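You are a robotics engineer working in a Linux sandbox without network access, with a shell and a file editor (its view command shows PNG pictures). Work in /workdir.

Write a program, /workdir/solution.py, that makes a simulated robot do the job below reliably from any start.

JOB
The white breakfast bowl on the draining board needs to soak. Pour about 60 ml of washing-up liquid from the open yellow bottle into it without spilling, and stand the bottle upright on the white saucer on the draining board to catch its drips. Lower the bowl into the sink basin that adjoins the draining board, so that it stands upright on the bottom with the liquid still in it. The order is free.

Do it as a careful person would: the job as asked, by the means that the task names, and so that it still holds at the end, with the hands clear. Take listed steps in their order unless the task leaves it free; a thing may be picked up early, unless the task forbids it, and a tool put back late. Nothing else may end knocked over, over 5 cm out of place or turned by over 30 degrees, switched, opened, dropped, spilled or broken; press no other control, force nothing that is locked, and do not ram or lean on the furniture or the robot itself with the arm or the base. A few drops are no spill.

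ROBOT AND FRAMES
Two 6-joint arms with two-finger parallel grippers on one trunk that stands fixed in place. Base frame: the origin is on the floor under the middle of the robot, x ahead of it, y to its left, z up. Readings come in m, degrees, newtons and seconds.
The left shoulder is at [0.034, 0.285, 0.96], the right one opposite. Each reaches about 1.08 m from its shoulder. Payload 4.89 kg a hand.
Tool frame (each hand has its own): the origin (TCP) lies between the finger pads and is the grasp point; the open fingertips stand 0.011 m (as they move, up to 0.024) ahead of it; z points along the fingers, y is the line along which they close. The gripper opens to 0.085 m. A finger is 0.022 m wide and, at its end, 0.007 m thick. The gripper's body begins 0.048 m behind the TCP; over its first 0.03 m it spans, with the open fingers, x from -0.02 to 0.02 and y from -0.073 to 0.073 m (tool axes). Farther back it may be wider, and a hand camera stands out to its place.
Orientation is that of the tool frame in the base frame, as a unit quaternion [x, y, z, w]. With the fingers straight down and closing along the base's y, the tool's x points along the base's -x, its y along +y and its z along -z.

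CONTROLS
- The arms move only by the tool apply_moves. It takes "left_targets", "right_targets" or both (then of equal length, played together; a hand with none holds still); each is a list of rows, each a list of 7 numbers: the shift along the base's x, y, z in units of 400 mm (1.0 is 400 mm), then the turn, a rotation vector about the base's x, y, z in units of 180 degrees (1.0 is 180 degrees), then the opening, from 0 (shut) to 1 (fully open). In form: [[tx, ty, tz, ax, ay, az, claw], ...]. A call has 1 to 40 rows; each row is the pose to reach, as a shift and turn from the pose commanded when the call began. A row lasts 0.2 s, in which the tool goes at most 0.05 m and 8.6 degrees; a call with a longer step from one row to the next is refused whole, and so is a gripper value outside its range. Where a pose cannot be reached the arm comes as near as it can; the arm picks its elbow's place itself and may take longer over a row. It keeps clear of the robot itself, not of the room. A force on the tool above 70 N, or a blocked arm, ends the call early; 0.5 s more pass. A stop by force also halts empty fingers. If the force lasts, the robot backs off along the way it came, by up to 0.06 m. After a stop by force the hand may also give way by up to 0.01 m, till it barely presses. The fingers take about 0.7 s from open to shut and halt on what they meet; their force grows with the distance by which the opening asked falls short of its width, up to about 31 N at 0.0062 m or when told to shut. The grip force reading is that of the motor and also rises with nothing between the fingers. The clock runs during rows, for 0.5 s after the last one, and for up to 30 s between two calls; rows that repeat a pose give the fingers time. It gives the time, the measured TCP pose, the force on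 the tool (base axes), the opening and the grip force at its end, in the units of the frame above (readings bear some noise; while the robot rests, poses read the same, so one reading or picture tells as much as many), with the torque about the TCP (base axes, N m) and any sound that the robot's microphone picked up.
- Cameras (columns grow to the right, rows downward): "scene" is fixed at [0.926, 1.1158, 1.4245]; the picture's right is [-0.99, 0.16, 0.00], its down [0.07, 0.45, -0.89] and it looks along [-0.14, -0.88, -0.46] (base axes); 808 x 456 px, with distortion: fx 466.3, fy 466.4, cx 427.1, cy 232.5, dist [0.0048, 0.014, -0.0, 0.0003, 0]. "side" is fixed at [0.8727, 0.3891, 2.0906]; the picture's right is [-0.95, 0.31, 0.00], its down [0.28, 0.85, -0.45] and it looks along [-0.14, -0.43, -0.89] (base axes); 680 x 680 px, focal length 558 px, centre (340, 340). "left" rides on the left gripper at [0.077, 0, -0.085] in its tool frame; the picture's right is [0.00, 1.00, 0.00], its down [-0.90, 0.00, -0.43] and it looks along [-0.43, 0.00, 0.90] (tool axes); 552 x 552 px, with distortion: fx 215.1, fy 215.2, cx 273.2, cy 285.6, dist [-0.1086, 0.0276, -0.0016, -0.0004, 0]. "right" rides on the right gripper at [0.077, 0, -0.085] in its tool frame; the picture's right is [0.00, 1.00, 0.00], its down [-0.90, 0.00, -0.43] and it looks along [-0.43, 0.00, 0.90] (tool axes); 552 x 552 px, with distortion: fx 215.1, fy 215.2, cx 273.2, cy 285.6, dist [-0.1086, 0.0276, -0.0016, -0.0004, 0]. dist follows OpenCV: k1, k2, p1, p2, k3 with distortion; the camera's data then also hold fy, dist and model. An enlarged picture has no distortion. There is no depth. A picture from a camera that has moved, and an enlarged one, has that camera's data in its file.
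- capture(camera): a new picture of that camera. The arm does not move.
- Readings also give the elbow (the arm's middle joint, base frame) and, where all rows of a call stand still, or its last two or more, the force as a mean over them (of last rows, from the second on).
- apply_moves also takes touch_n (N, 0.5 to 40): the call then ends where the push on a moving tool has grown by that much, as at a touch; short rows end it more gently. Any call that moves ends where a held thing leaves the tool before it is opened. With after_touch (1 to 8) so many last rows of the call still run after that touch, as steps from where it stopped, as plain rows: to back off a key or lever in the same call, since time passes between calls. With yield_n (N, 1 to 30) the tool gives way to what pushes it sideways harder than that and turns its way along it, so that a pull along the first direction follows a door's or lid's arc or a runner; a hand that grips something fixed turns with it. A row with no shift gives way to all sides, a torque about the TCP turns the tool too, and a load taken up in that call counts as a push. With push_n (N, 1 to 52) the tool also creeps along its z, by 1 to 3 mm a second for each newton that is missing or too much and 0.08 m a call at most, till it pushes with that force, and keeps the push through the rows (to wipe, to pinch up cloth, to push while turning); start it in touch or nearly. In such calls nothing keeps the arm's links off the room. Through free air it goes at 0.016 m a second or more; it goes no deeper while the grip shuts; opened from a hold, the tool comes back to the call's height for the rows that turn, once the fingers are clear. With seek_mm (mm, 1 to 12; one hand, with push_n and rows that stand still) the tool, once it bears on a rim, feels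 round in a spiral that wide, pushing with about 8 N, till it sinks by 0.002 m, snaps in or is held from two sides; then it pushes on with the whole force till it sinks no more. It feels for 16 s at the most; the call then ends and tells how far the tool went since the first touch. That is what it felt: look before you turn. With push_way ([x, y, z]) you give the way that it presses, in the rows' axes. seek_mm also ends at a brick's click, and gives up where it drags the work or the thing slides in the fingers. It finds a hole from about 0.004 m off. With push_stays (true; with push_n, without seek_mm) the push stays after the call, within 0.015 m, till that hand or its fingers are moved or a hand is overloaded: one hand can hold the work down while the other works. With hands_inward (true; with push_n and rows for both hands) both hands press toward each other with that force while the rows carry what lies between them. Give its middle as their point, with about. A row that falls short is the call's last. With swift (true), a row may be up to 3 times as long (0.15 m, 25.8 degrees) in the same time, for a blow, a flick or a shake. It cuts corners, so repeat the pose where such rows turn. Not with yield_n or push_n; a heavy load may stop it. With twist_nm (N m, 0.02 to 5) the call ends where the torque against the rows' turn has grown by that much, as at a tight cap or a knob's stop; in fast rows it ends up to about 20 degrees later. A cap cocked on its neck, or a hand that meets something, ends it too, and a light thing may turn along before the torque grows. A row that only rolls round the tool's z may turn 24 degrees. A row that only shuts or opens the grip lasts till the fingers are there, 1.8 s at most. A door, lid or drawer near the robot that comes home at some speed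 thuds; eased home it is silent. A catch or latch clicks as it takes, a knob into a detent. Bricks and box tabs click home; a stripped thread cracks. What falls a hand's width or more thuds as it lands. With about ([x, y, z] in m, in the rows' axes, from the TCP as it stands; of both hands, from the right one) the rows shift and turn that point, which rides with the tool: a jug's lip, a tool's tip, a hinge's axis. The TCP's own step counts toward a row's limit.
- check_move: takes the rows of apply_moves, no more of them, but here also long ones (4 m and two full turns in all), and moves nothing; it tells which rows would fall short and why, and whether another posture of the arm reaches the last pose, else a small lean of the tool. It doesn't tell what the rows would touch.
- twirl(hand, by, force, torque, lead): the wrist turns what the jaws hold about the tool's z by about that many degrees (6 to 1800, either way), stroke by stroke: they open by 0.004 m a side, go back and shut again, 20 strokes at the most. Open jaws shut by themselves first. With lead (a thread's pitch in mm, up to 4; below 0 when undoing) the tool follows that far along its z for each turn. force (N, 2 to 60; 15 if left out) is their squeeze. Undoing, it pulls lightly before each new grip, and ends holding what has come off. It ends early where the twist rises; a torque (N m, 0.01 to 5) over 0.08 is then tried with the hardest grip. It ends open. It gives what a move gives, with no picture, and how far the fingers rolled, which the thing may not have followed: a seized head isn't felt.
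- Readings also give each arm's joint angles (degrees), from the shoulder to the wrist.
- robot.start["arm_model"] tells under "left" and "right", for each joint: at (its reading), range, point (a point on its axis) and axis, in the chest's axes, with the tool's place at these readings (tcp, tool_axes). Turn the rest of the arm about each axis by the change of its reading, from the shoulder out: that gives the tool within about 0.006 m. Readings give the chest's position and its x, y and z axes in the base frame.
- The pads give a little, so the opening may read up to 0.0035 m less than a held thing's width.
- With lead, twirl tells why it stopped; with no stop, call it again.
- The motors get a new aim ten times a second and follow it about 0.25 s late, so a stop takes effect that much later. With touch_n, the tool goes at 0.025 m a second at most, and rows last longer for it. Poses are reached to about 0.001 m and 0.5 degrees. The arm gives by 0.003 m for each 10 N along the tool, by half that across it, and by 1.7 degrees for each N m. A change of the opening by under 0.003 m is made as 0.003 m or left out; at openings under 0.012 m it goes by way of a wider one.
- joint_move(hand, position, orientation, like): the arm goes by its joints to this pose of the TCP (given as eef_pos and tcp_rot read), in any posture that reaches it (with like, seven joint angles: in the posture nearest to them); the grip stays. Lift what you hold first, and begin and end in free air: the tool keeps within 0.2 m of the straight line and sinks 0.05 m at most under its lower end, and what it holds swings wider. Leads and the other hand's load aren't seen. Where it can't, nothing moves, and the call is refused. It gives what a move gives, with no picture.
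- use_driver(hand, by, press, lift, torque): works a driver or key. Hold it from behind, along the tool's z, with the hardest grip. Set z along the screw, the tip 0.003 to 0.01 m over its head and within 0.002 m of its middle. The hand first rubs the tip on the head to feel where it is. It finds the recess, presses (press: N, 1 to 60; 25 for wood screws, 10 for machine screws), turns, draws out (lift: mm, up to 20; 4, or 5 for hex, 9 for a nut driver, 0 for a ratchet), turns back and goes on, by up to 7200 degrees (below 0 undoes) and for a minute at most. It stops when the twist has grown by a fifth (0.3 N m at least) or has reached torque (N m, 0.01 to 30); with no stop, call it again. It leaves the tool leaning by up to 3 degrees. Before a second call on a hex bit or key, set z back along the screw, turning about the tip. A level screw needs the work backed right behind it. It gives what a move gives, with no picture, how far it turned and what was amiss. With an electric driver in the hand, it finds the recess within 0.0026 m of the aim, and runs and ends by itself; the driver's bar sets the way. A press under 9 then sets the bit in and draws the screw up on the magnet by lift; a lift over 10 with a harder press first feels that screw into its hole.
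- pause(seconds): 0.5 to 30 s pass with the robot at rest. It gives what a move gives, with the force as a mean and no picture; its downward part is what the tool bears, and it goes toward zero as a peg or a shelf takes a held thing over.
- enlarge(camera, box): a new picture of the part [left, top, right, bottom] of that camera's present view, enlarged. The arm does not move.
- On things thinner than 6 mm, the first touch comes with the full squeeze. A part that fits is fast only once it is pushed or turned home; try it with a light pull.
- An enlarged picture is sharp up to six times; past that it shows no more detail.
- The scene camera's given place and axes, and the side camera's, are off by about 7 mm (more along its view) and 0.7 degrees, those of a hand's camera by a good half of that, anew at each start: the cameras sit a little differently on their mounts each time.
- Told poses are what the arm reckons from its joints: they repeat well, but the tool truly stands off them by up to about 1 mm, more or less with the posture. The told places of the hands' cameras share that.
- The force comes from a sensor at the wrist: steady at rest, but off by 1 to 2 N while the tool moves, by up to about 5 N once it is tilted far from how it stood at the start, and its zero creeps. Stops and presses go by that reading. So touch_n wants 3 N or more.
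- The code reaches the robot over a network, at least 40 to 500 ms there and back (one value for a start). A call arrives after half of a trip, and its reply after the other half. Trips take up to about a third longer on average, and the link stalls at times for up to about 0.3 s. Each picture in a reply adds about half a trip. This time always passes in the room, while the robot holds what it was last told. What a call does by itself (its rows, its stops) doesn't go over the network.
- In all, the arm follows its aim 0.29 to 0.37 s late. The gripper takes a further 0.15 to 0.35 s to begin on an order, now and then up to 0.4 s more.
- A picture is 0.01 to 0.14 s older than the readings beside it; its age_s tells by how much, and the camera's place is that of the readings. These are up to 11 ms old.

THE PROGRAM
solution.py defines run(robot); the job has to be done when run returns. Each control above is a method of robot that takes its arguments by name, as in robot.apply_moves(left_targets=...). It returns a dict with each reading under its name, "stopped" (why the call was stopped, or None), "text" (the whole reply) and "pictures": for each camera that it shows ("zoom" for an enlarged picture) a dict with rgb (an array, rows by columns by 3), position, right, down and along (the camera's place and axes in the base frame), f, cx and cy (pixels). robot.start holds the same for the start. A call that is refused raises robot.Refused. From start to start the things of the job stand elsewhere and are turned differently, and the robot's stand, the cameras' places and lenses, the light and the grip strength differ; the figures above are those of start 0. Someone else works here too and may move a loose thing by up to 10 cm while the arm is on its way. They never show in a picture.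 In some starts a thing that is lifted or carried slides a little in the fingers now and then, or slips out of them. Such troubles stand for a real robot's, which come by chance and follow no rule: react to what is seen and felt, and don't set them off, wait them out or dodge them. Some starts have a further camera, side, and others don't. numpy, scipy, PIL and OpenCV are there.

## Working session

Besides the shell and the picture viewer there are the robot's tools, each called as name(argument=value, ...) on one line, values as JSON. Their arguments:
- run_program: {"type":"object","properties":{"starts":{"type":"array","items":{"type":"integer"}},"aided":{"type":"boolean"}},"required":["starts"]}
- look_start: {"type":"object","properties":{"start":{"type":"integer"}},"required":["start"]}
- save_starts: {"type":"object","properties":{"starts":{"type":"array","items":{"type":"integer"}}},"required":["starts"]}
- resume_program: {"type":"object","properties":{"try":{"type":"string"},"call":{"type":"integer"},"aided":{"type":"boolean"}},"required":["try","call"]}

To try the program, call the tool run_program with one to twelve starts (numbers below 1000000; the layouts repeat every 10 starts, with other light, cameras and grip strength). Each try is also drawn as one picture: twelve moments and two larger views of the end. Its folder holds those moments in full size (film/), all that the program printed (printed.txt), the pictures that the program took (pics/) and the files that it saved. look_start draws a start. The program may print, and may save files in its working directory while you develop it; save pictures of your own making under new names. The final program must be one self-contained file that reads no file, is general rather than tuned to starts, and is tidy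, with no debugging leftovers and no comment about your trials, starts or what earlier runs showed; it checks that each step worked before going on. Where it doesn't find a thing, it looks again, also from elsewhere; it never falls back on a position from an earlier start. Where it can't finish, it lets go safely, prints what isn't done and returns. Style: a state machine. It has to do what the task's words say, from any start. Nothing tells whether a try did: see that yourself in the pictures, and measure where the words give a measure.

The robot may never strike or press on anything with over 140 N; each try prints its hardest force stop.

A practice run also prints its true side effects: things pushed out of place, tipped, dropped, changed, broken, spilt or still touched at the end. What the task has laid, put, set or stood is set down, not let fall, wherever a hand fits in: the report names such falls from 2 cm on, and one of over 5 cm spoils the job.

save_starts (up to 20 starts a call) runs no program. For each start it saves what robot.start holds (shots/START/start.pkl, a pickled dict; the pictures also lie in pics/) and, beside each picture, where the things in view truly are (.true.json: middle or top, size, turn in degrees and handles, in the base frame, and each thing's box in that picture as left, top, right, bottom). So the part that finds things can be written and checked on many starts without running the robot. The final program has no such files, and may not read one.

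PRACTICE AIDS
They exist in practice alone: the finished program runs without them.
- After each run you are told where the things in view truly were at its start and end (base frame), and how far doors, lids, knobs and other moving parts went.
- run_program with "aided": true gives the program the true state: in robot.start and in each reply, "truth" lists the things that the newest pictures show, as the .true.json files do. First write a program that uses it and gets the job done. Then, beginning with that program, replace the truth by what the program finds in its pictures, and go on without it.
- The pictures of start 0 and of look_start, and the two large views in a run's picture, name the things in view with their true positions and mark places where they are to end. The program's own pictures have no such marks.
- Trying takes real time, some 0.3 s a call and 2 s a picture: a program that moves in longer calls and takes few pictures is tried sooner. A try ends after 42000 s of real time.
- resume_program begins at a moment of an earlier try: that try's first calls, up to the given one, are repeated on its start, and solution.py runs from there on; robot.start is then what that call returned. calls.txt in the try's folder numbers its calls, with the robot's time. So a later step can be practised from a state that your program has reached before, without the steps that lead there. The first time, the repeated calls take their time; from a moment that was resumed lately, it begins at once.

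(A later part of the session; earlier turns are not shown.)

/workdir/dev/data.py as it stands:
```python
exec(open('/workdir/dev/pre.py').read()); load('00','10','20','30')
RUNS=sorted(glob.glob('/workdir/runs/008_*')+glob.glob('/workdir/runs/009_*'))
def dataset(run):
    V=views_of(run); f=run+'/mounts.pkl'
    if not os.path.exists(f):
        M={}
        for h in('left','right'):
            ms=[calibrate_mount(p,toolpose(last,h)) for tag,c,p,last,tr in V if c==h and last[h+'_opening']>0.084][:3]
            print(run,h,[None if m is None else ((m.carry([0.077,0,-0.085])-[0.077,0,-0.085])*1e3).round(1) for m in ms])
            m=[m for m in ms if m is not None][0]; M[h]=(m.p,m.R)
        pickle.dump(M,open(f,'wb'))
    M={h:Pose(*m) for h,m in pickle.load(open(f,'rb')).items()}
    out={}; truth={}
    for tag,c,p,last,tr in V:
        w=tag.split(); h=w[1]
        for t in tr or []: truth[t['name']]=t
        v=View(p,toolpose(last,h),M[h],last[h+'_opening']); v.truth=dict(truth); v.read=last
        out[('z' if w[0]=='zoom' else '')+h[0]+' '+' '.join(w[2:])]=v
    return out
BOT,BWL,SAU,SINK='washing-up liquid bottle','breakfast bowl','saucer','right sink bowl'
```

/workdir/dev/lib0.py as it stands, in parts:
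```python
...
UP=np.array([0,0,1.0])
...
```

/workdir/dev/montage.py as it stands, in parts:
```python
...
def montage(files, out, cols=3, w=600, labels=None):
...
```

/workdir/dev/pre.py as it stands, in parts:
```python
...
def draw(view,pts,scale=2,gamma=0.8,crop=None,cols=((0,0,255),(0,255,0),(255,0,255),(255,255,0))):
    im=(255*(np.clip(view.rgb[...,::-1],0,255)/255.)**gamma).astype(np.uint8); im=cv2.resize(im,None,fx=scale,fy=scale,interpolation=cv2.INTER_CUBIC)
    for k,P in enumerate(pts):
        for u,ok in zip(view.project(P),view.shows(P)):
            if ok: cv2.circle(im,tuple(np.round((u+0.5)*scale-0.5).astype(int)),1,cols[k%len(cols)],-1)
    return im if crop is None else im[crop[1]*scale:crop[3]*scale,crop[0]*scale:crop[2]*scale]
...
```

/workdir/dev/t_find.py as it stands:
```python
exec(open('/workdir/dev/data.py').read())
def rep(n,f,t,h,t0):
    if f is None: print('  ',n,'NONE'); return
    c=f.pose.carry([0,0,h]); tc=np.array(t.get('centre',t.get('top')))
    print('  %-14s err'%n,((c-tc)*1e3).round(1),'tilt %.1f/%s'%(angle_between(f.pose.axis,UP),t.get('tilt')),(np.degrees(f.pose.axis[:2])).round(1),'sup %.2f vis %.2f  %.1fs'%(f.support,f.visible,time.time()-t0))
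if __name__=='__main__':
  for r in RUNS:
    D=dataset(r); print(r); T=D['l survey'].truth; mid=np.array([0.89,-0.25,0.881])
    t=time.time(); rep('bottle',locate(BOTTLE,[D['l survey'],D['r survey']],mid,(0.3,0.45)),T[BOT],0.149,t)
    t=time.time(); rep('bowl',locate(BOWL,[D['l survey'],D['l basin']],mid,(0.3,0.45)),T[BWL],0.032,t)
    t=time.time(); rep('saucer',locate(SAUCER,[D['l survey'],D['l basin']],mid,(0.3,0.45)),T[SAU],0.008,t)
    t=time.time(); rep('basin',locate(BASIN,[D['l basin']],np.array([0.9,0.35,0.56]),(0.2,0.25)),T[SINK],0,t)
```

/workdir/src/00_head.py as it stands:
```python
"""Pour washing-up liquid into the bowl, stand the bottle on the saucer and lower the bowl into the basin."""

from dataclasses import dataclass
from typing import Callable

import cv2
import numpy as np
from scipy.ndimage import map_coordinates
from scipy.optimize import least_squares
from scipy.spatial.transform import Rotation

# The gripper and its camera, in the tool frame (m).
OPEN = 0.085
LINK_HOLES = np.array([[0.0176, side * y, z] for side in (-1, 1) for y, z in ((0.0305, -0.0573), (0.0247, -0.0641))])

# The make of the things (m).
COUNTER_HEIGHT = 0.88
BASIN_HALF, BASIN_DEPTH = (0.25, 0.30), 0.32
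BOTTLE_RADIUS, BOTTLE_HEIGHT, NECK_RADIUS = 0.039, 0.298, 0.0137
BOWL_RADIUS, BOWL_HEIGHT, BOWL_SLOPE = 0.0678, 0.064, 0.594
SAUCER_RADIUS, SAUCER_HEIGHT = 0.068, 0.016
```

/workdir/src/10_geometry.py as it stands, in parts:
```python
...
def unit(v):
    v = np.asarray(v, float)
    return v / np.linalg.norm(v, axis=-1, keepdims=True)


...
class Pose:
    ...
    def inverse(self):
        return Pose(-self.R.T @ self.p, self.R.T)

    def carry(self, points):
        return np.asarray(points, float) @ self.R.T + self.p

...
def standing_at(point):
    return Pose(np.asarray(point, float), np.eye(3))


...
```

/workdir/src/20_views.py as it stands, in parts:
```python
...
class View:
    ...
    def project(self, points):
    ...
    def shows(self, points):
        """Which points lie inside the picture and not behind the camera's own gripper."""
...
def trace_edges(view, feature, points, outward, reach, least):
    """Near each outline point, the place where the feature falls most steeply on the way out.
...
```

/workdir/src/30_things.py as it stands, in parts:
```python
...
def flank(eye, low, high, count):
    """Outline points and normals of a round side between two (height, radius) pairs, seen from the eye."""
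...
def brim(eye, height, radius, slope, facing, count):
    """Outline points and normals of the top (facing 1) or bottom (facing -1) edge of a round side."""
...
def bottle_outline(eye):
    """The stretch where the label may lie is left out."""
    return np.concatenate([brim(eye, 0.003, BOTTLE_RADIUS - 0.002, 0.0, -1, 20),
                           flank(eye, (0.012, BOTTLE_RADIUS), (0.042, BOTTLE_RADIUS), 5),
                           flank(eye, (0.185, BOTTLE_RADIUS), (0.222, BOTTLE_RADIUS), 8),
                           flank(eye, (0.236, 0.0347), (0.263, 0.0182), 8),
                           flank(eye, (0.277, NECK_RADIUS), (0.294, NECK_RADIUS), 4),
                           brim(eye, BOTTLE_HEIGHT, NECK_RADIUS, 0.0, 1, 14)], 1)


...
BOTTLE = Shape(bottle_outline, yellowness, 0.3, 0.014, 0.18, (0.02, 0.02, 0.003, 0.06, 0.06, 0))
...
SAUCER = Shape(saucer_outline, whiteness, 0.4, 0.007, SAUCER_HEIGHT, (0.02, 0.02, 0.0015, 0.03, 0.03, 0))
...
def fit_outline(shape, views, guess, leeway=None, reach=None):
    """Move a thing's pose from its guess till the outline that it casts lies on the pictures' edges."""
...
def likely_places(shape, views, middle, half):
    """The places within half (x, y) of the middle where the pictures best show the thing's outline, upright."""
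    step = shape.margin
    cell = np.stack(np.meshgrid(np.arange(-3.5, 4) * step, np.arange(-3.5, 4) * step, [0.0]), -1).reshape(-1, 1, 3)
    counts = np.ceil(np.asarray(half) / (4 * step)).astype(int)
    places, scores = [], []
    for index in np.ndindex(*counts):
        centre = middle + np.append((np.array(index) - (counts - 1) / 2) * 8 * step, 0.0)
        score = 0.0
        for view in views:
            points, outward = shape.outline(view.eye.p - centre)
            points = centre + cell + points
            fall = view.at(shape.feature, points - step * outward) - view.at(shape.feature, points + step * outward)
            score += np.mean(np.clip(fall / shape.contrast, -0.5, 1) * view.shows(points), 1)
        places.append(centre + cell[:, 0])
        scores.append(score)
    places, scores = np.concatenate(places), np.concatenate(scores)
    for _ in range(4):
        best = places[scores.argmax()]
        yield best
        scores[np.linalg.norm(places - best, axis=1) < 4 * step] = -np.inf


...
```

```bash
cd /workdir && python3 dev/t_fine.py bowl
```

```text
/workdir/runs/008_start5
  saucer z       err [-0.1  0.7 -0.2] tilt 0.1/0 [-0.1 -0.1] sup 0.92 vis 0.80  0.1s
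  saucer         err [-1.1  2.3  1. ] tilt 1.7/0 [-1.1  1.3] sup 1.00 vis 1.00  0.1s
  watch          err [-0.   0.8  0.1] tilt 0.4/0 [-0.4  0. ] sup 1.00 vis 1.00  0.1s
  watch z        err [ 0.1  0.5 -0.7] tilt 0.2/0 [-0.2 -0. ] sup 1.00 vis 1.00  0.2s
  far            err [-1.6  0.1 -0.2] tilt 0.3/0 [-0.2  0.1] sup 1.00 vis 1.00  0.1s
  near           err [-0.2  0.2 -1.3] tilt 0.6/0 [-0.6 -0. ] sup 0.82 vis 0.75  0.1s
  held           err [-3.7  2.4 -0.6] tilt 4.4/3 [-2.3  3.7] sup 0.88 vis 0.48  0.0s
       lean out/tangent [ 4.1 -1.7]
  l over basin   err [ 7.4 12.9  3.6] tilt 4.7/3 [4.6 0.5] sup 0.94 vis 0.46  0.0s
  l in basin     err [ 6.6 11.6  3.6] tilt 4.2/3 [4.2 0.9] sup 0.94 vis 0.46  0.0s
  end            err [-2.1  1.1  1. ] tilt 1.3/0 [1.2 0.5] sup 0.88 vis 1.00  0.1s
/workdir/runs/008_start8
  saucer z       err [ 1.4  2.8 -4. ] tilt 1.6/2 [1.6 0.3] sup 0.96 vis 0.88  0.1s
  saucer         err [-3.2  3.4 -1.2] tilt 1.2/2 [0.6 1.1] sup 1.00 vis 1.00  0.1s
  watch          err [-0.3  2.  -0.7] tilt 2.0/3 [2. 0.] sup 1.00 vis 1.00  0.1s
  watch z        err [-0.3  1.8 -1.7] tilt 2.7/3 [ 2.7 -0.4] sup 1.00 vis 1.00  0.2s
  far            err [0.2 1.8 0.8] tilt 1.7/3 [ 1.7 -0.2] sup 0.96 vis 1.00  0.1s
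  near           err [ 0.9  1.  -0.5] tilt 1.7/3 [ 1.7 -0.2] sup 0.83 vis 0.73  0.1s
  held           err [-1.5  1.6 -0.1] tilt 5.4/4 [-2.2  4.9] sup 0.88 vis 0.46  0.0s
       lean out/tangent [ 4.7 -2.7]
  l over basin   err [ 8.3 10.2  4.1] tilt 5.1/4 [5.  0.8] sup 0.88 vis 0.46  0.0s
  l in basin     err [8.4 8.4 4.5] tilt 5.2/4 [5.1 0.7] sup 0.94 vis 0.46  0.0s
  end            err [ 2.2 -4.8  2.7] tilt 1.7/0 [0.7 1.5] sup 0.85 vis 1.00  0.1s
/workdir/runs/009_start10
  saucer z       err [ 1.2 -0.4 -1.3] tilt 0.4/0 [-0.4  0.2] sup 1.00 vis 1.00  0.1s
  saucer         err [-0.5  1.  -0.4] tilt 1.2/0 [-1.   0.7] sup 1.00 vis 1.00  0.1s
  watch          err [-0.5  0.  -0.9] tilt 2.4/2 [-2.4 -0. ] sup 1.00 vis 1.00  0.1s
  watch z        err [-0.3 -0.2 -1.5] tilt 2.3/2 [-2.3 -0.1] sup 1.00 vis 1.00  0.2s
  far            err [-1.  -0.  -0.7] tilt 2.4/2 [-2.4 -0.1] sup 1.00 vis 1.00  0.1s
  near           err [-0.5  0.  -1.5] tilt 2.9/2 [-2.9 -0.2] sup 0.81 vis 0.79  0.1s
  held           err [-4.9  2.4 -0.2] tilt 4.5/3 [-4.  2.] sup 0.83 vis 0.48  0.0s
       lean out/tangent [4.4 0.7]
  l over basin   err [ 8.4 11.4  4.4] tilt 3.2/3 [2.6 1.8] sup 0.97 vis 0.47  0.0s
  l in basin     err [ 7.4 10.5  4.1] tilt 3.1/3 [2.3 2. ] sup 0.94 vis 0.47  0.0s
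  end            err [-1.7 -1.7 -0.5] tilt 1.1/0 [0.4 1. ] sup 0.86 vis 1.00  0.1s
/workdir/runs/009_start11
   saucer z NONE
  saucer         err [-1.2  0.9 -0.7] tilt 3.6/3 [-3.5  1.1] sup 1.00 vis 1.00  0.1s
  watch          err [ 0.5  0.9 -0.1] tilt 0.5/0 [-0.5  0.1] sup 1.00 vis 1.00  0.1s
  watch z        err [ 0.7  0.7 -0.6] tilt 0.3/0 [-0.3 -0.1] sup 1.00 vis 1.00  0.2s
  far            err [0.5 0.5 1.3] tilt 0.7/0 [-0.7 -0. ] sup 1.00 vis 1.00  0.1s
  near           err [ 1.2 -0.1 -0.2] tilt 1.1/0 [-1.1  0. ] sup 0.80 vis 0.74  0.1s
  held           err [-2.6  2.2  1.6] tilt 4.1/4 [-4.  -0.6] sup 0.78 vis 0.59  0.0s
       lean out/tangent [2.8 2.9]
  l over basin   err [4.9 4.2 2.6] tilt 3.4/4 [0.3 3.4] sup 0.81 vis 0.61  0.0s
  l in basin     err [-2.1 -3.7 -2. ] tilt 5.5/4 [-0.5  5.5] sup 0.94 vis 0.62  0.0s
  end            err [2.7 0.3 2.2] tilt 0.6/0 [0.5 0.3] sup 0.96 vis 1.00  0.1s
/workdir/runs/009_start12
  saucer z       err [ 0.1  0.6 -1.1] tilt 0.3/0 [-0.2  0.2] sup 1.00 vis 1.00  0.1s
  saucer         err [-1.1  0.8 -0.7] tilt 1.2/0 [-0.8  0.9] sup 1.00 vis 1.00  0.1s
  watch          err [-0.   0.7 -1.4] tilt 3.8/4 [-3.8 -0.2] sup 1.00 vis 1.00  0.1s
  watch z        err [ 0.1  0.5 -2.1] tilt 3.7/4 [-3.7 -0.2] sup 1.00 vis 1.00  0.2s
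  far            err [-0.5  1.1 -1.1] tilt 3.9/4 [-3.9 -0.1] sup 1.00 vis 1.00  0.1s
  near           err [ 0.4  0.9 -2.1] tilt 4.3/4 [-4.3 -0.2] sup 0.94 vis 0.78  0.1s
  held           err [-2.8  2.4 -1.6] tilt 5.4/4 [-3.2  4.4] sup 0.85 vis 0.47  0.0s
       lean out/tangent [ 5.2 -1.4]
  l over basin   err [ 6.9 10.9  2.3] tilt 4.8/3 [ 4.7 -0.7] sup 0.97 vis 0.44  0.0s
  l in basin     err [ 6.3 10.2  2.5] tilt 4.4/3 [ 4.4 -0.6] sup 0.94 vis 0.44  0.0s
  end            err [ 1.1 -0.9  1.2] tilt 0.9/0 [0.7 0.5] sup 0.88 vis 1.00  0.1s
/workdir/runs/009_start13
  saucer z       err [ 0.2 -2.4 -0.1] tilt 3.2/2 [-3.1  1. ] sup 0.98 vis 1.00  0.1s
  saucer         err [-0.7  0.3  2. ] tilt 4.6/2 [-4.2  1.9] sup 1.00 vis 1.00  0.1s
  watch          err [0.1 0.5 1.2] tilt 4.2/4 [-4.1  0.3] sup 1.00 vis 1.00  0.1s
  watch z        err [ 0.2  0.1 -0. ] tilt 3.7/4 [-3.7  0.1] sup 1.00 vis 1.00  0.2s
  far            err [-1.8 -0.3  0.5] tilt 4.2/4 [-4.1  0.3] sup 1.00 vis 1.00  0.1s
  near           err [-0.5  0.2 -0.9] tilt 4.4/4 [-4.4 -0.2] sup 1.00 vis 0.79  0.1s
  held           err [-5.6  2.4  0.1] tilt 5.3/4 [-3.5  4. ] sup 0.82 vis 0.53  0.0s
       lean out/tangent [ 5.2 -1. ]
  l over basin   err [4.  8.6 1. ] tilt 4.6/4 [3.5 3. ] sup 0.82 vis 0.53  0.0s
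  l in basin     err [ 5.  10.5  3. ] tilt 3.7/4 [3.  2.3] sup 0.87 vis 0.52  0.0s
  end            err [-1.2  3.3  0.3] tilt 2.0/0 [1.6 1.2] sup 0.81 vis 1.00  0.1s
/workdir/runs/009_start14
  saucer z       err [ 1.3  2.2 -1.1] tilt 2.8/2 [-2.8  0.2] sup 1.00 vis 1.00  0.1s
  saucer         err [-3.8  4.8  2.3] tilt 3.7/2 [-3.6  0.9] sup 1.00 vis 1.00  0.1s
  watch          err [ 0.4  1.5 -0. ] tilt 0.8/0 [-0.8  0. ] sup 1.00 vis 1.00  0.1s
  watch z        err [ 0.5  1.2 -1.1] tilt 0.6/0 [-0.5 -0.3] sup 1.00 vis 1.00  0.2s
  far            err [-1.5  1.2  2. ] tilt 0.6/0 [-0.5 -0.4] sup 1.00 vis 1.00  0.1s
  near           err [-0.2  0.4 -0.1] tilt 1.1/0 [-1.  -0.2] sup 0.80 vis 0.73  0.1s
  held           err [ 6.3 -2.7 -2.9] tilt 5.2/3 [-5.2 -0.4] sup 0.95 vis 0.55  0.0s
       lean out/tangent [4.2 3. ]
  l over basin   err [3.4 4.5 2.1] tilt 3.9/3 [2.6 2.9] sup 0.78 vis 0.59  0.0s
  l in basin     err [-4.1 -5.6 -2. ] tilt 5.5/3 [1.7 5.2] sup 0.95 vis 0.57  0.0s
  end            err [ 1.1 -2.4  2.6] tilt 1.7/0 [1.1 1.4] sup 0.79 vis 1.00  0.1s
/workdir/runs/009_start16
  saucer z       err [-1.5 -1.7 -0.8] tilt 0.4/0 [-0.   0.4] sup 1.00 vis 1.00  0.1s
  saucer         err [-1.6 -0.1  0.9] tilt 1.5/0 [-0.9  1.2] sup 1.00 vis 1.00  0.1s
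  watch          err [-0.8 -0.2 -0.2] tilt 0.4/0 [-0.3  0.2] sup 1.00 vis 1.00  0.1s
  watch z        err [-0.7 -0.4 -0.8] tilt 0.2/0 [-0.1  0.1] sup 1.00 vis 1.00  0.2s
  far            err [-1.7 -0.3 -0.2] tilt 0.3/0 [-0.3 -0. ] sup 0.93 vis 1.00  0.1s
  near           err [-0.9  0.3 -1.1] tilt 0.3/0 [0.3 0.1] sup 0.94 vis 0.90  0.1s
  held           err [-4.   1.3 -0.7] tilt 3.4/3 [-3.3  0.9] sup 0.83 vis 0.55  0.0s
       lean out/tangent [3.2 1. ]
  l over basin   err [3.  4.5 1. ] tilt 3.0/3 [0.8 2.9] sup 0.85 vis 0.53  0.0s
  l in basin     err [4.2 6.7 2. ] tilt 3.0/3 [1.3 2.7] sup 0.86 vis 0.57  0.0s
  end            err [-0.8  0.1 -0.5] tilt 1.9/0 [1.7 0.7] sup 0.86 vis 1.00  0.1s
/workdir/runs/009_start17
   saucer z NONE
  saucer         err [-1.   0.3  0.4] tilt 4.5/3 [-4.3  1.5] sup 1.00 vis 1.00  0.1s
  watch          err [-0.5 -0.2  0.6] tilt 1.8/2 [1.7 0.3] sup 1.00 vis 1.00  0.1s
  watch z        err [-0.5 -0.3 -0. ] tilt 2.1/2 [2.1 0.1] sup 1.00 vis 1.00  0.2s
  far            err [-1.9 -0.5  0.6] tilt 1.6/2 [1.6 0.1] sup 1.00 vis 1.00  0.1s
  near           err [-0.9 -0.9 -0.6] tilt 1.7/2 [1.6 0.4] sup 0.83 vis 0.75  0.1s
  held           err [-3.7  1.2  0.1] tilt 4.9/3 [-2.8  4.1] sup 0.89 vis 0.49  0.0s
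       lean out/tangent [ 4.7 -1.6]
  l over basin   err [ 8.8 13.2  5.5] tilt 4.2/3 [ 4.2 -0.1] sup 0.97 vis 0.47  0.0s
  l in basin     err [ 6.8 10.1  4.2] tilt 3.9/3 [3.8 0.5] sup 0.91 vis 0.47  0.0s
  end            err [-1.5  0.4  0.9] tilt 0.4/0 [0.3 0.1] sup 0.86 vis 1.00  0.1s
/workdir/runs/009_start19
  saucer z       err [ 0.1 -0.9 -1.2] tilt 0.8/0 [-0.4  0.6] sup 0.98 vis 1.00  0.1s
  saucer         err [-1.9  1.6  0.5] tilt 1.7/0 [-1.3  1.1] sup 1.00 vis 1.00  0.1s
  watch          err [0.1 0.5 0.4] tilt 2.8/2 [-2.8  0. ] sup 1.00 vis 1.00  0.1s
  watch z        err [ 0.3  0.1 -0.4] tilt 2.6/2 [-2.6 -0.1] sup 1.00 vis 1.00  0.2s
  far            err [-1.3 -0.3  0.5] tilt 2.6/2 [-2.6  0.1] sup 1.00 vis 1.00  0.1s
  near           err [-0.1 -0.6 -0.2] tilt 3.1/2 [-3.1 -0.1] sup 0.80 vis 0.77  0.1s
  held           err [ 0.1 -1.  -0.9] tilt 5.5/5 [-4.8  2.7] sup 0.84 vis 0.49  0.0s
       lean out/tangent [5.3 1.6]
  l over basin   err [6.9 9.4 4. ] tilt 4.3/5 [3.3 2.8] sup 0.94 vis 0.48  0.0s
  l in basin     err [ 7.3 10.6  5.6] tilt 3.9/4 [3.1 2.4] sup 0.94 vis 0.48  0.0s
  end            err [-2.1 -0.   2.1] tilt 1.1/0 [0.6 1. ] sup 0.94 vis 1.00  0.1s
```

```bash
cd /workdir && cat > dev/t_prof2.py <<'EOF'
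exec(open('/workdir/dev/data.py').read())
import collections
hs=np.r_[0.01,0.02,0.035,0.19,0.2,0.21,np.arange(0.22,0.297,0.004)]
prof=lambda h: np.interp(h,[0,0.228,0.268,0.2681,0.3],[0.039,0.039,0.015,0.0137,0.0137])
res=collections.defaultdict(list); ends=collections.defaultdict(list)
for r in RUNS:
    D=dataset(r)
    for keys in(['r placed','l placed'],):
        T=D[keys[0]].truth[BOT]; c=np.array(T['centre'])
        f=fit_outline(BOTTLE,[D[k] for k in keys],standing_at(c-0.149*UP))
        pose=Pose(c-0.149*f.pose.axis,f.pose.R)
        for k in keys:
            v=D[k]; eye=pose.inverse().carry(v.eye.p)
            for h in hs:
                P,N=flank(eye,(h-0.0005,prof(h-0.0005)),(h+0.0005,prof(h+0.0005)),1) if abs(h-0.268)>0.001 else (None,None)
                if P is None or not len(P): continue
                fo,n,ok=trace_edges(v,yellowness,pose.carry(P),N@pose.R.T,0.004,0.06)
                if ok.all():
                    px=v.project(pose.carry(P)); sc=np.sum((v.project(pose.carry(P+1e-3*np.c_[unit(P[:,:2]),[0,0]]))-px)*n,1)
                    res[k[0],round(h,3)].append(prof(h-0.0005)*1e3+np.mean(np.sum((fo-px)*n,1)/sc))
            for name,(P,N) in dict(top=brim(eye,0.298,0.0137,0,1,14),foot=brim(eye,0.003,0.037,0,-1,20)).items():
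                fo,n,ok=trace_edges(v,yellowness,pose.carry(P),N@pose.R.T,0.006,0.06)
                px=v.project(pose.carry(P)); sc=np.sum((v.project(pose.carry(P+1e-3*N))-px)*n,1)
                ends[k[0],name].append(np.median((np.sum((fo-px)*n,1)/sc)[ok]))
for h in hs: print(round(h,3),[(c,round(np.median(res[c,round(h,3)]),1),round(np.std(res[c,round(h,3)]),1)) for c in 'rl' if res[c,round(h,3)]])
for k in ends: print(k,np.round(ends[k],1))
ims=[]
for r,k,sh,n,h in(('009_start11','zl saucer',SAUCER,SAU,0.008),('009_start11','l survey',BOTTLE,BOT,0.149),('009_start11','r near',BOTTLE,BOT,0.149)):
    v=dataset('/workdir/runs/'+r)[k]; g=standing_at(np.array(v.truth[n]['centre'])-h*UP); f=fit_outline(sh,[v],g); print(f.support,f.visible,f.pose.p-g.p,f.pose.axis)
    ims.append(draw(v,[f.pose.carry(sh.outline(f.pose.inverse().carry(v.eye.p))[0])],1))
montage(ims,'view/a.png',3,552)
EOF
python3 dev/t_prof2.py 2>&1 | sed 's/np.float64//g'
```

```text
numpy/_core/fromnumeric.py:3860: RuntimeWarning: Mean of empty slice.
  return _methods._mean(a, axis=axis, dtype=dtype,
numpy/_core/_methods.py:144: RuntimeWarning: invalid value encountered in scalar divide
  ret = ret.dtype.type(ret / rcount)
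0.01 [('r', (38.0), (0.5)), ('l', (38.1), (0.6))]
0.02 [('r', (38.3), (0.6)), ('l', (38.6), (0.4))]
0.035 [('r', (38.4), (0.5)), ('l', (39.5), (0.7))]
0.19 [('r', (39.3), (0.3)), ('l', (41.0), (0.7))]
0.2 [('r', (38.9), (0.4)), ('l', (39.6), (0.3))]
0.21 [('r', (38.8), (0.5)), ('l', (39.4), (0.3))]
0.22 [('r', (38.8), (0.4)), ('l', (38.8), (0.2))]
0.224 [('r', (38.9), (0.4)), ('l', (38.5), (0.3))]
0.228 [('r', (38.6), (0.4)), ('l', (38.1), (0.3))]
0.232 [('r', (38.0), (0.6)), ('l', (37.5), (0.5))]
0.236 [('r', (36.0), (0.5)), ('l', (36.0), (0.6))]
0.24 [('r', (33.9), (0.7)), ('l', (33.8), (0.6))]
0.244 [('r', (31.6), (0.5)), ('l', (31.3), (0.7))]
0.248 [('r', (28.8), (0.5)), ('l', (28.8), (0.7))]
0.252 [('r', (26.4), (0.5)), ('l', (26.4), (0.8))]
0.256 [('r', (23.9), (0.5)), ('l', (23.9), (0.8))]
0.26 [('r', (21.4), (0.6)), ('l', (21.4), (0.8))]
0.264 [('r', (19.0), (0.5)), ('l', (18.9), (0.8))]
0.268 []
0.272 [('r', (16.0), (0.2)), ('l', (15.4), (0.6))]
0.276 [('r', (13.8), (0.6)), ('l', (14.0), (0.4))]
0.28 [('r', (13.3), (0.1)), ('l', (13.8), (0.3))]
0.284 [('r', (13.3), (0.1)), ('l', (13.9), (0.4))]
0.288 [('r', (13.3), (0.1)), ('l', (13.9), (0.4))]
0.292 [('r', (13.3), (0.1)), ('l', (13.8), (0.3))]
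0.296 [('r', (13.2), (0.2)), ('l', (13.7), (0.4))]
('r', 'top') [0.6 0.9 0.4 0.4 0.8 0.8 0.1 3.3 0.7 0.8]
('r', 'foot') [-2.1 -0.4 -0.  -1.   0.7  nan  1.1 -1.  -0.1  1.7]
('l', 'top') [ 0.4 -2.4 -0.1  0.2 -0.3  2.2 -0.1  1.1  0.4  0.8]
('l', 'foot') [-0.3  1.8  0.8  0.3  0.9 -2.6  1.  -0.9 -0.1  1.6]
0.9666666666666667 1.0 [ 0.0018  0.0002 -0.0025] [-0.0528  0.0102  0.9986]
0.9090909090909091 1.0 [0.008  0.0153 0.0062] [-0.051  -0.0035  0.9987]
1.0 0.8615384615384616 [ 0.0026 -0.0001  0.0035] [-0.0135  0.0082  0.9999]
```

View /workdir/view/a.png

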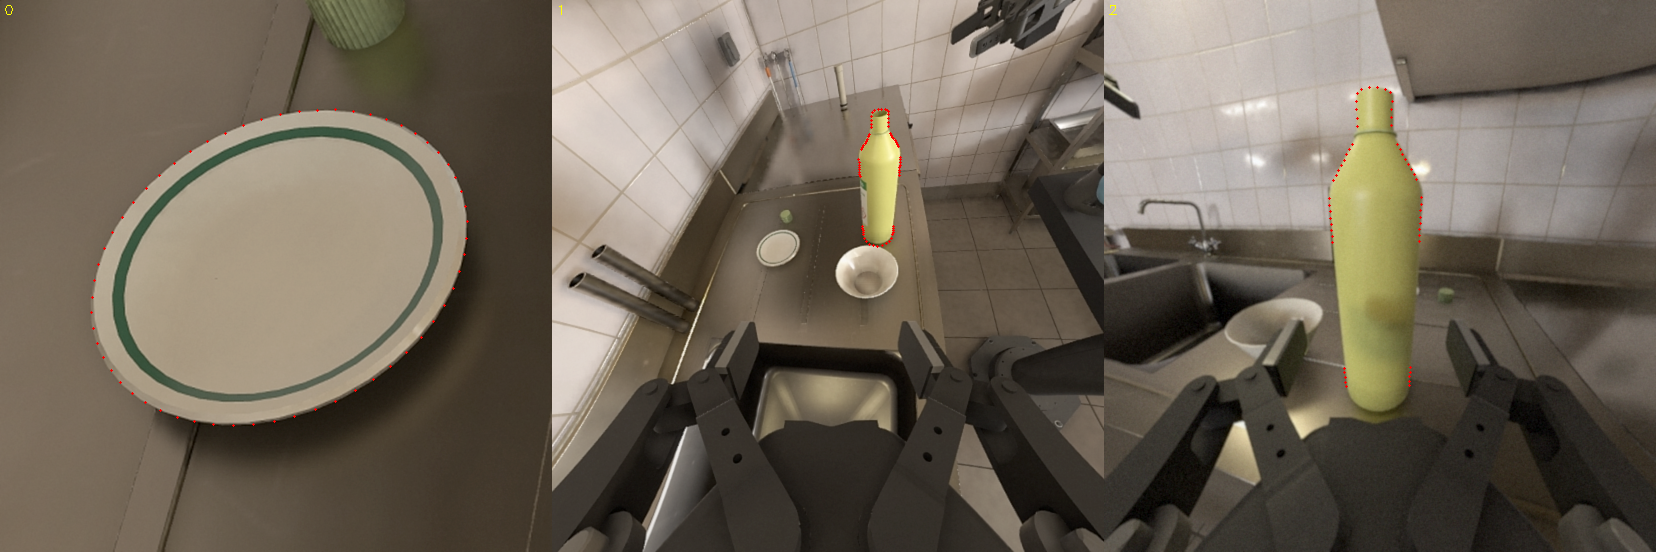

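```bash
cd /workdir && python3 - <<'EOF'
s=open('src/30_things.py').read()
s=s.replace("flank(eye, (0.236, 0.0347), (0.263, 0.0182), 8)","flank(eye, (0.238, 0.0346), (0.263, 0.0193), 8)")
s=s.replace("flank(eye, (0.185, BOTTLE_RADIUS), (0.222, BOTTLE_RADIUS), 8)","flank(eye, (0.195, BOTTLE_RADIUS), (0.225, BOTTLE_RADIUS), 7)")
s=s.replace("flank(eye, (0.277, NECK_RADIUS), (0.294, NECK_RADIUS), 4)","flank(eye, (0.279, NECK_RADIUS), (0.294, NECK_RADIUS), 4)")
s=s.replace("score += np.mean(np.clip(fall / shape.contrast, -0.5, 1) * view.shows(points), 1)","score += np.sum(np.clip(fall / shape.contrast, -0.5, 1) * view.shows(points), 1) / max(1, len(outward))")
open('src/30_things.py','w').write(s)
EOF
sed -i 's/0.039, 0.298, 0.0137/0.039, 0.298, 0.0135/' src/00_head.py
cat > dev/t_dbg.py <<'EOF'
exec(open('/workdir/dev/data.py').read())
D=dataset('/workdir/runs/009_start11')
for keys,sh,n,h in((['zl saucer'],SAUCER,SAU,0.008),(['l survey','r near'],BOTTLE,BOT,0.149)):
    vs=[D[k] for k in keys]; c=np.array(vs[0].truth[n]['centre'])-h*UP; print(c)
    for off in([0.03,0.05,0],[-0.07,0.02,0],[0.001,0.06,0]):
      m=c+off; m[2]=0.881
      for p in likely_places(sh,vs,m,(0.12,0.12)):
        f=fit_outline(sh,vs,standing_at(p)); print(p-c,f.pose.p-c,f.pose.axis,f.support,f.visible); break
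EOF
python3 dev/t_dbg.py; python3 dev/t_fine.py bottle
```

```text
[ 0.999 -0.219  0.882]
[ 0.0055 -0.0025 -0.001 ] [ 0.0019 -0.     -0.0028] [-0.0531  0.0108  0.9985] 0.9666666666666667 1.0
[-0.0035  0.0095 -0.001 ] [-0.0025  0.0045 -0.0036] [ 0.0181 -0.0565  0.9982] 0.5166666666666667 1.0
[-0.0025  0.0075 -0.001 ] [-0.0026  0.0045 -0.0036] [ 0.0177 -0.0569  0.9982] 0.5166666666666667 1.0
[ 0.701 -0.257  0.881]
[-0.005  0.001  0.   ] [0.0054 0.0008 0.0014] [-0.0392  0.0003  0.9992] 0.9083333333333333 1.0
[0.007 0.013 0.   ] [0.0055 0.0008 0.0014] [-0.0392  0.0003  0.9992] 0.9083333333333333 1.0
[-0.006  0.011  0.   ] [0.0055 0.0009 0.0014] [-0.0392  0.0002  0.9992] 0.9083333333333333 1.0
/workdir/runs/008_start5
  near r         err [-0.9  1.4  1.3] tilt 5.9/6 [ 5.9 -0.4] sup 0.98 vis 0.86  0.1s
  near r+l       err [2.1 2.8 1. ] tilt 4.3/6 [ 4.1 -1.2] sup 0.79 vis 1.00  0.2s
  around         err [-0.6  1.3  2.5] tilt 5.9/6 [ 5.9 -0.6] sup 0.97 vis 0.52  0.0s
  held r         err [1.1 2.1 3.6] tilt 5.8/5 [ 5.8 -0.4] sup 0.97 vis 0.52  0.0s
  held r+l       err [-0.9  3.9  1.9] tilt 6.4/5 [ 6.1 -1.9] sup 0.87 vis 1.00  0.0s
  placed         err [-0.   1.3  0.6] tilt 0.4/0 [ 0.4 -0. ] sup 0.98 vis 1.00  0.2s
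/workdir/runs/008_start8
  near r         err [-1.9 -0.1  1.7] tilt 0.1/1 [-0.1  0.1] sup 1.00 vis 0.90  0.1s
  near r+l       err [-1.6  0.1  1.3] tilt 0.5/1 [-0.5 -0. ] sup 0.84 vis 1.00  0.2s
  around         err [-1.3  0.1  1.6] tilt 0.7/1 [-0.6 -0.3] sup 1.00 vis 0.48  0.0s
  held r         err [3.8 0.3 2.9] tilt 1.3/1 [-1.3 -0. ] sup 1.00 vis 0.48  0.0s
  held r+l       err [ 0.6  1.  -3.7] tilt 2.5/1 [-1.  -2.3] sup 0.81 vis 1.00  0.0s
  placed         err [-2.2  0.5 -1.9] tilt 2.6/2 [ 2.6 -0.4] sup 0.90 vis 1.00  0.2s
/workdir/runs/009_start10
  near r         err [-0.6  1.1  1.3] tilt 2.5/1 [ 2.5 -0.5] sup 0.98 vis 0.89  0.1s
  near r+l       err [-3.3  1.1 -0.2] tilt 2.0/1 [ 1.9 -0.5] sup 0.90 vis 1.00  0.2s
  around         err [-1.6  0.8  1.3] tilt 2.2/1 [ 2.2 -0.5] sup 0.92 vis 0.58  0.0s
  held r         err [ 5.1 -0.1  2.2] tilt 0.4/1 [-0.4 -0.2] sup 1.00 vis 0.58  0.0s
  held r+l       err [-0.7 -0.3  0.1] tilt 1.4/1 [ 1.4 -0.1] sup 0.85 vis 1.00  0.0s
  tilt r         err [ 2.   2.2 -0.3] tilt 54.7/55 [ 0.2 46.8] sup 1.00 vis 0.61  0.0s
  tilt r+l       err [0.8 2.3 0.1] tilt 54.9/55 [ 1.3 46.8] sup 0.96 vis 0.61  0.0s
  placed         err [-1.1  0.6 -0.1] tilt 0.1/0 [0.1 0. ] sup 0.98 vis 1.00  0.2s
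/workdir/runs/009_start11
  near r         err [0.7 1.2 2. ] tilt 2.0/3 [-2.   0.1] sup 0.96 vis 0.87  0.1s
  near r+l       err [-0.4  0.9  1.3] tilt 2.2/3 [-2.2  0. ] sup 0.91 vis 1.00  0.2s
  around         err [-0.5  1.2  1.4] tilt 2.3/3 [-2.2 -0.7] sup 0.88 vis 0.56  0.0s
  held r         err [6.3 1.9 2.8] tilt 5.2/3 [-5.1 -0.6] sup 0.94 vis 0.56  0.0s
  held r+l       err [-0.1  1.3 -0.1] tilt 3.0/3 [-2.9 -0.6] sup 0.83 vis 1.00  0.0s
  tilt r         err [2.5 2.7 0.8] tilt 55.0/56 [-2.3 46.9] sup 0.97 vis 0.56  0.0s
  tilt r+l       err [2.  2.7 1.3] tilt 55.3/56 [-1.8 47.1] sup 0.94 vis 0.56  0.0s
  placed         err [-1.5  0.9  0.1] tilt 3.0/3 [-2.9 -0.3] sup 0.98 vis 1.00  0.2s
/workdir/runs/009_start12
  near r         err [0.2 1.6 2.5] tilt 1.2/0 [1.2 0. ] sup 0.98 vis 0.92  0.1s
  near r+l       err [-1.5  1.   1.8] tilt 1.3/0 [1.3 0.2] sup 0.93 vis 1.00  0.2s
  around         err [-1.9  1.6  1.9] tilt 1.0/0 [ 0.9 -0.4] sup 0.93 vis 0.48  0.0s
  held r         err [2.8 1.9 2.8] tilt 0.6/0 [ 0.2 -0.6] sup 0.97 vis 0.52  0.0s
  held r+l       err [2.4 2.  1.2] tilt 1.1/0 [-0.7 -0.8] sup 0.74 vis 1.00  0.0s
  tilt r         err [ 1.7  2.  -0. ] tilt 54.9/55 [-3.2 46.8] sup 1.00 vis 0.52  0.0s
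  tilt r+l       err [0.9 2.1 0.1] tilt 54.9/55 [-2.5 46.8] sup 0.92 vis 0.52  0.0s
  placed         err [-1.7  1.2 -0.3] tilt 0.1/0 [ 0.1 -0.1] sup 0.96 vis 1.00  0.2s
/workdir/runs/009_start13
  near r         err [1.2 0.4 1.8] tilt 5.1/4 [ 5.1 -0. ] sup 1.00 vis 0.83  0.1s
  near r+l       err [ 1.9 -0.   1.2] tilt 3.9/4 [3.9 0.2] sup 0.76 vis 1.00  0.2s
  around         err [-0.2  0.2  1.1] tilt 4.4/4 [4.3 0.1] sup 0.89 vis 0.58  0.0s
  held r         err [6.3 0.2 2.2] tilt 1.0/4 [1.  0.1] sup 1.00 vis 0.58  0.0s
  held r+l       err [-2.7 -0.1 -0.3] tilt 4.5/4 [4.5 0.2] sup 0.70 vis 1.00  0.0s
  tilt r         err [0.6 2.3 0.1] tilt 54.6/55 [ 4.4 46.5] sup 0.97 vis 0.58  0.0s
  tilt r+l       err [0.7 2.3 1.5] tilt 55.4/55 [ 5.  46.9] sup 0.83 vis 0.58  0.0s
  placed         err [-2.   0.8  0.5] tilt 1.0/1 [-0.8  0.6] sup 0.88 vis 1.00  0.2s
/workdir/runs/009_start14
  near r         err [-1.3  0.8  0.7] tilt 1.0/0 [1.  0.4] sup 0.97 vis 0.92  0.1s
  near r+l       err [-1.7  0.8  0.7] tilt 1.2/0 [1.1 0.4] sup 0.84 vis 1.00  0.2s
  around         err [-1.8 -0.   0.9] tilt 1.1/0 [0.9 0.6] sup 0.97 vis 0.52  0.0s
  held r         err [2.3 1.8 1.1] tilt 0.8/0 [-0.8 -0.2] sup 1.00 vis 0.52  0.0s
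  held r+l       err [-2.8  3.9 -0.3] tilt 2.4/0 [ 1.5 -1.8] sup 0.75 vis 1.00  0.0s
  tilt r         err [0.  2.3 0.3] tilt 55.0/55 [ 0.7 46.9] sup 1.00 vis 0.52  0.0s
  tilt r+l       err [ 0.5  2.4 -0.1] tilt 54.7/55 [ 0.3 46.8] sup 0.96 vis 0.52  0.0s
  placed         err [-1.5  0.5 -0.5] tilt 2.4/2 [-2.4  0.1] sup 1.00 vis 1.00  0.2s
/workdir/runs/009_start16
  near r         err [ 1.  -0.1  3.7] tilt 1.0/2 [-0.9 -0.3] sup 0.93 vis 0.84  0.1s
  near r+l       err [-3.1 -0.8  2.2] tilt 1.1/2 [-1.  -0.3] sup 0.86 vis 1.00  0.2s
  around         err [-1.6  0.7  2.3] tilt 1.6/2 [-1.1 -1.1] sup 0.94 vis 0.55  0.0s
  held r         err [1.  0.9 3.5] tilt 1.7/2 [-1.6 -0.4] sup 0.94 vis 0.55  0.0s
  held r+l       err [-1.9  0.7  1.3] tilt 1.7/2 [-1.7 -0.6] sup 0.87 vis 0.92  0.0s
  tilt r         err [0.4 1.3 1.3] tilt 55.0/55 [-1.6 46.9] sup 1.00 vis 0.55  0.0s
  tilt r+l       err [-0.3  1.5  1.6] tilt 55.1/55 [-0.9 47. ] sup 1.00 vis 0.55  0.0s
  placed         err [-1.9 -0.1  1.6] tilt 0.3/0 [0.3 0. ] sup 0.94 vis 1.00  0.2s
/workdir/runs/009_start17
  near r         err [-0.8  0.2  2.9] tilt 3.1/1 [3.1 0.1] sup 0.95 vis 0.88  0.1s
  near r+l       err [-1.8 -0.7  1.2] tilt 1.4/1 [1.3 0.4] sup 0.89 vis 1.00  0.2s
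  around         err [-0.6  0.4  2.1] tilt 0.4/1 [ 0.3 -0.2] sup 0.91 vis 0.52  0.0s
  held r         err [3.3 0.5 3. ] tilt 0.2/1 [-0.2  0.2] sup 1.00 vis 0.52  0.0s
  held r+l       err [-0.5  2.8  1.6] tilt 1.6/1 [ 1.  -1.3] sup 0.90 vis 1.00  0.0s
  tilt r         err [0.8 2.8 1.1] tilt 55.2/55 [ 1.4 47. ] sup 1.00 vis 0.52  0.0s
  tilt r+l       err [1.3 2.6 1.4] tilt 55.5/55 [ 1.1 47.2] sup 0.86 vis 0.52  0.0s
  placed         err [-1.2 -0.3  0.3] tilt 3.0/3 [-3.   0.2] sup 1.00 vis 1.00  0.2s
/workdir/runs/009_start19
  near r         err [-1.7 -0.2  1.1] tilt 5.6/4 [ 4.7 -3.1] sup 0.93 vis 0.89  0.1s
  near r+l       err [-3.6  0.  -0.1] tilt 4.9/4 [ 3.8 -3. ] sup 0.88 vis 1.00  0.2s
  around         err [-0.8 -1.1  0.7] tilt 3.9/4 [ 3.2 -2.3] sup 0.92 vis 0.58  0.0s
  held r         err [ 5.4 -1.   1.9] tilt 0.2/3 [ 0.1 -0.1] sup 1.00 vis 0.57  0.0s
  held r+l       err [-2.2  0.6  0.1] tilt 3.1/3 [ 3.  -0.8] sup 0.85 vis 1.00  0.0s
  tilt r         err [1.6 1.7 1.5] tilt 54.4/55 [ 3.  46.5] sup 0.97 vis 0.60  0.0s
  tilt r+l       err [0.5 1.8 2. ] tilt 54.7/55 [ 4.  46.6] sup 0.96 vis 0.60  0.0s
  placed         err [-2.5  0.5  0.2] tilt 0.4/0 [ 0.4 -0.2] sup 0.99 vis 1.00  0.2s
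```

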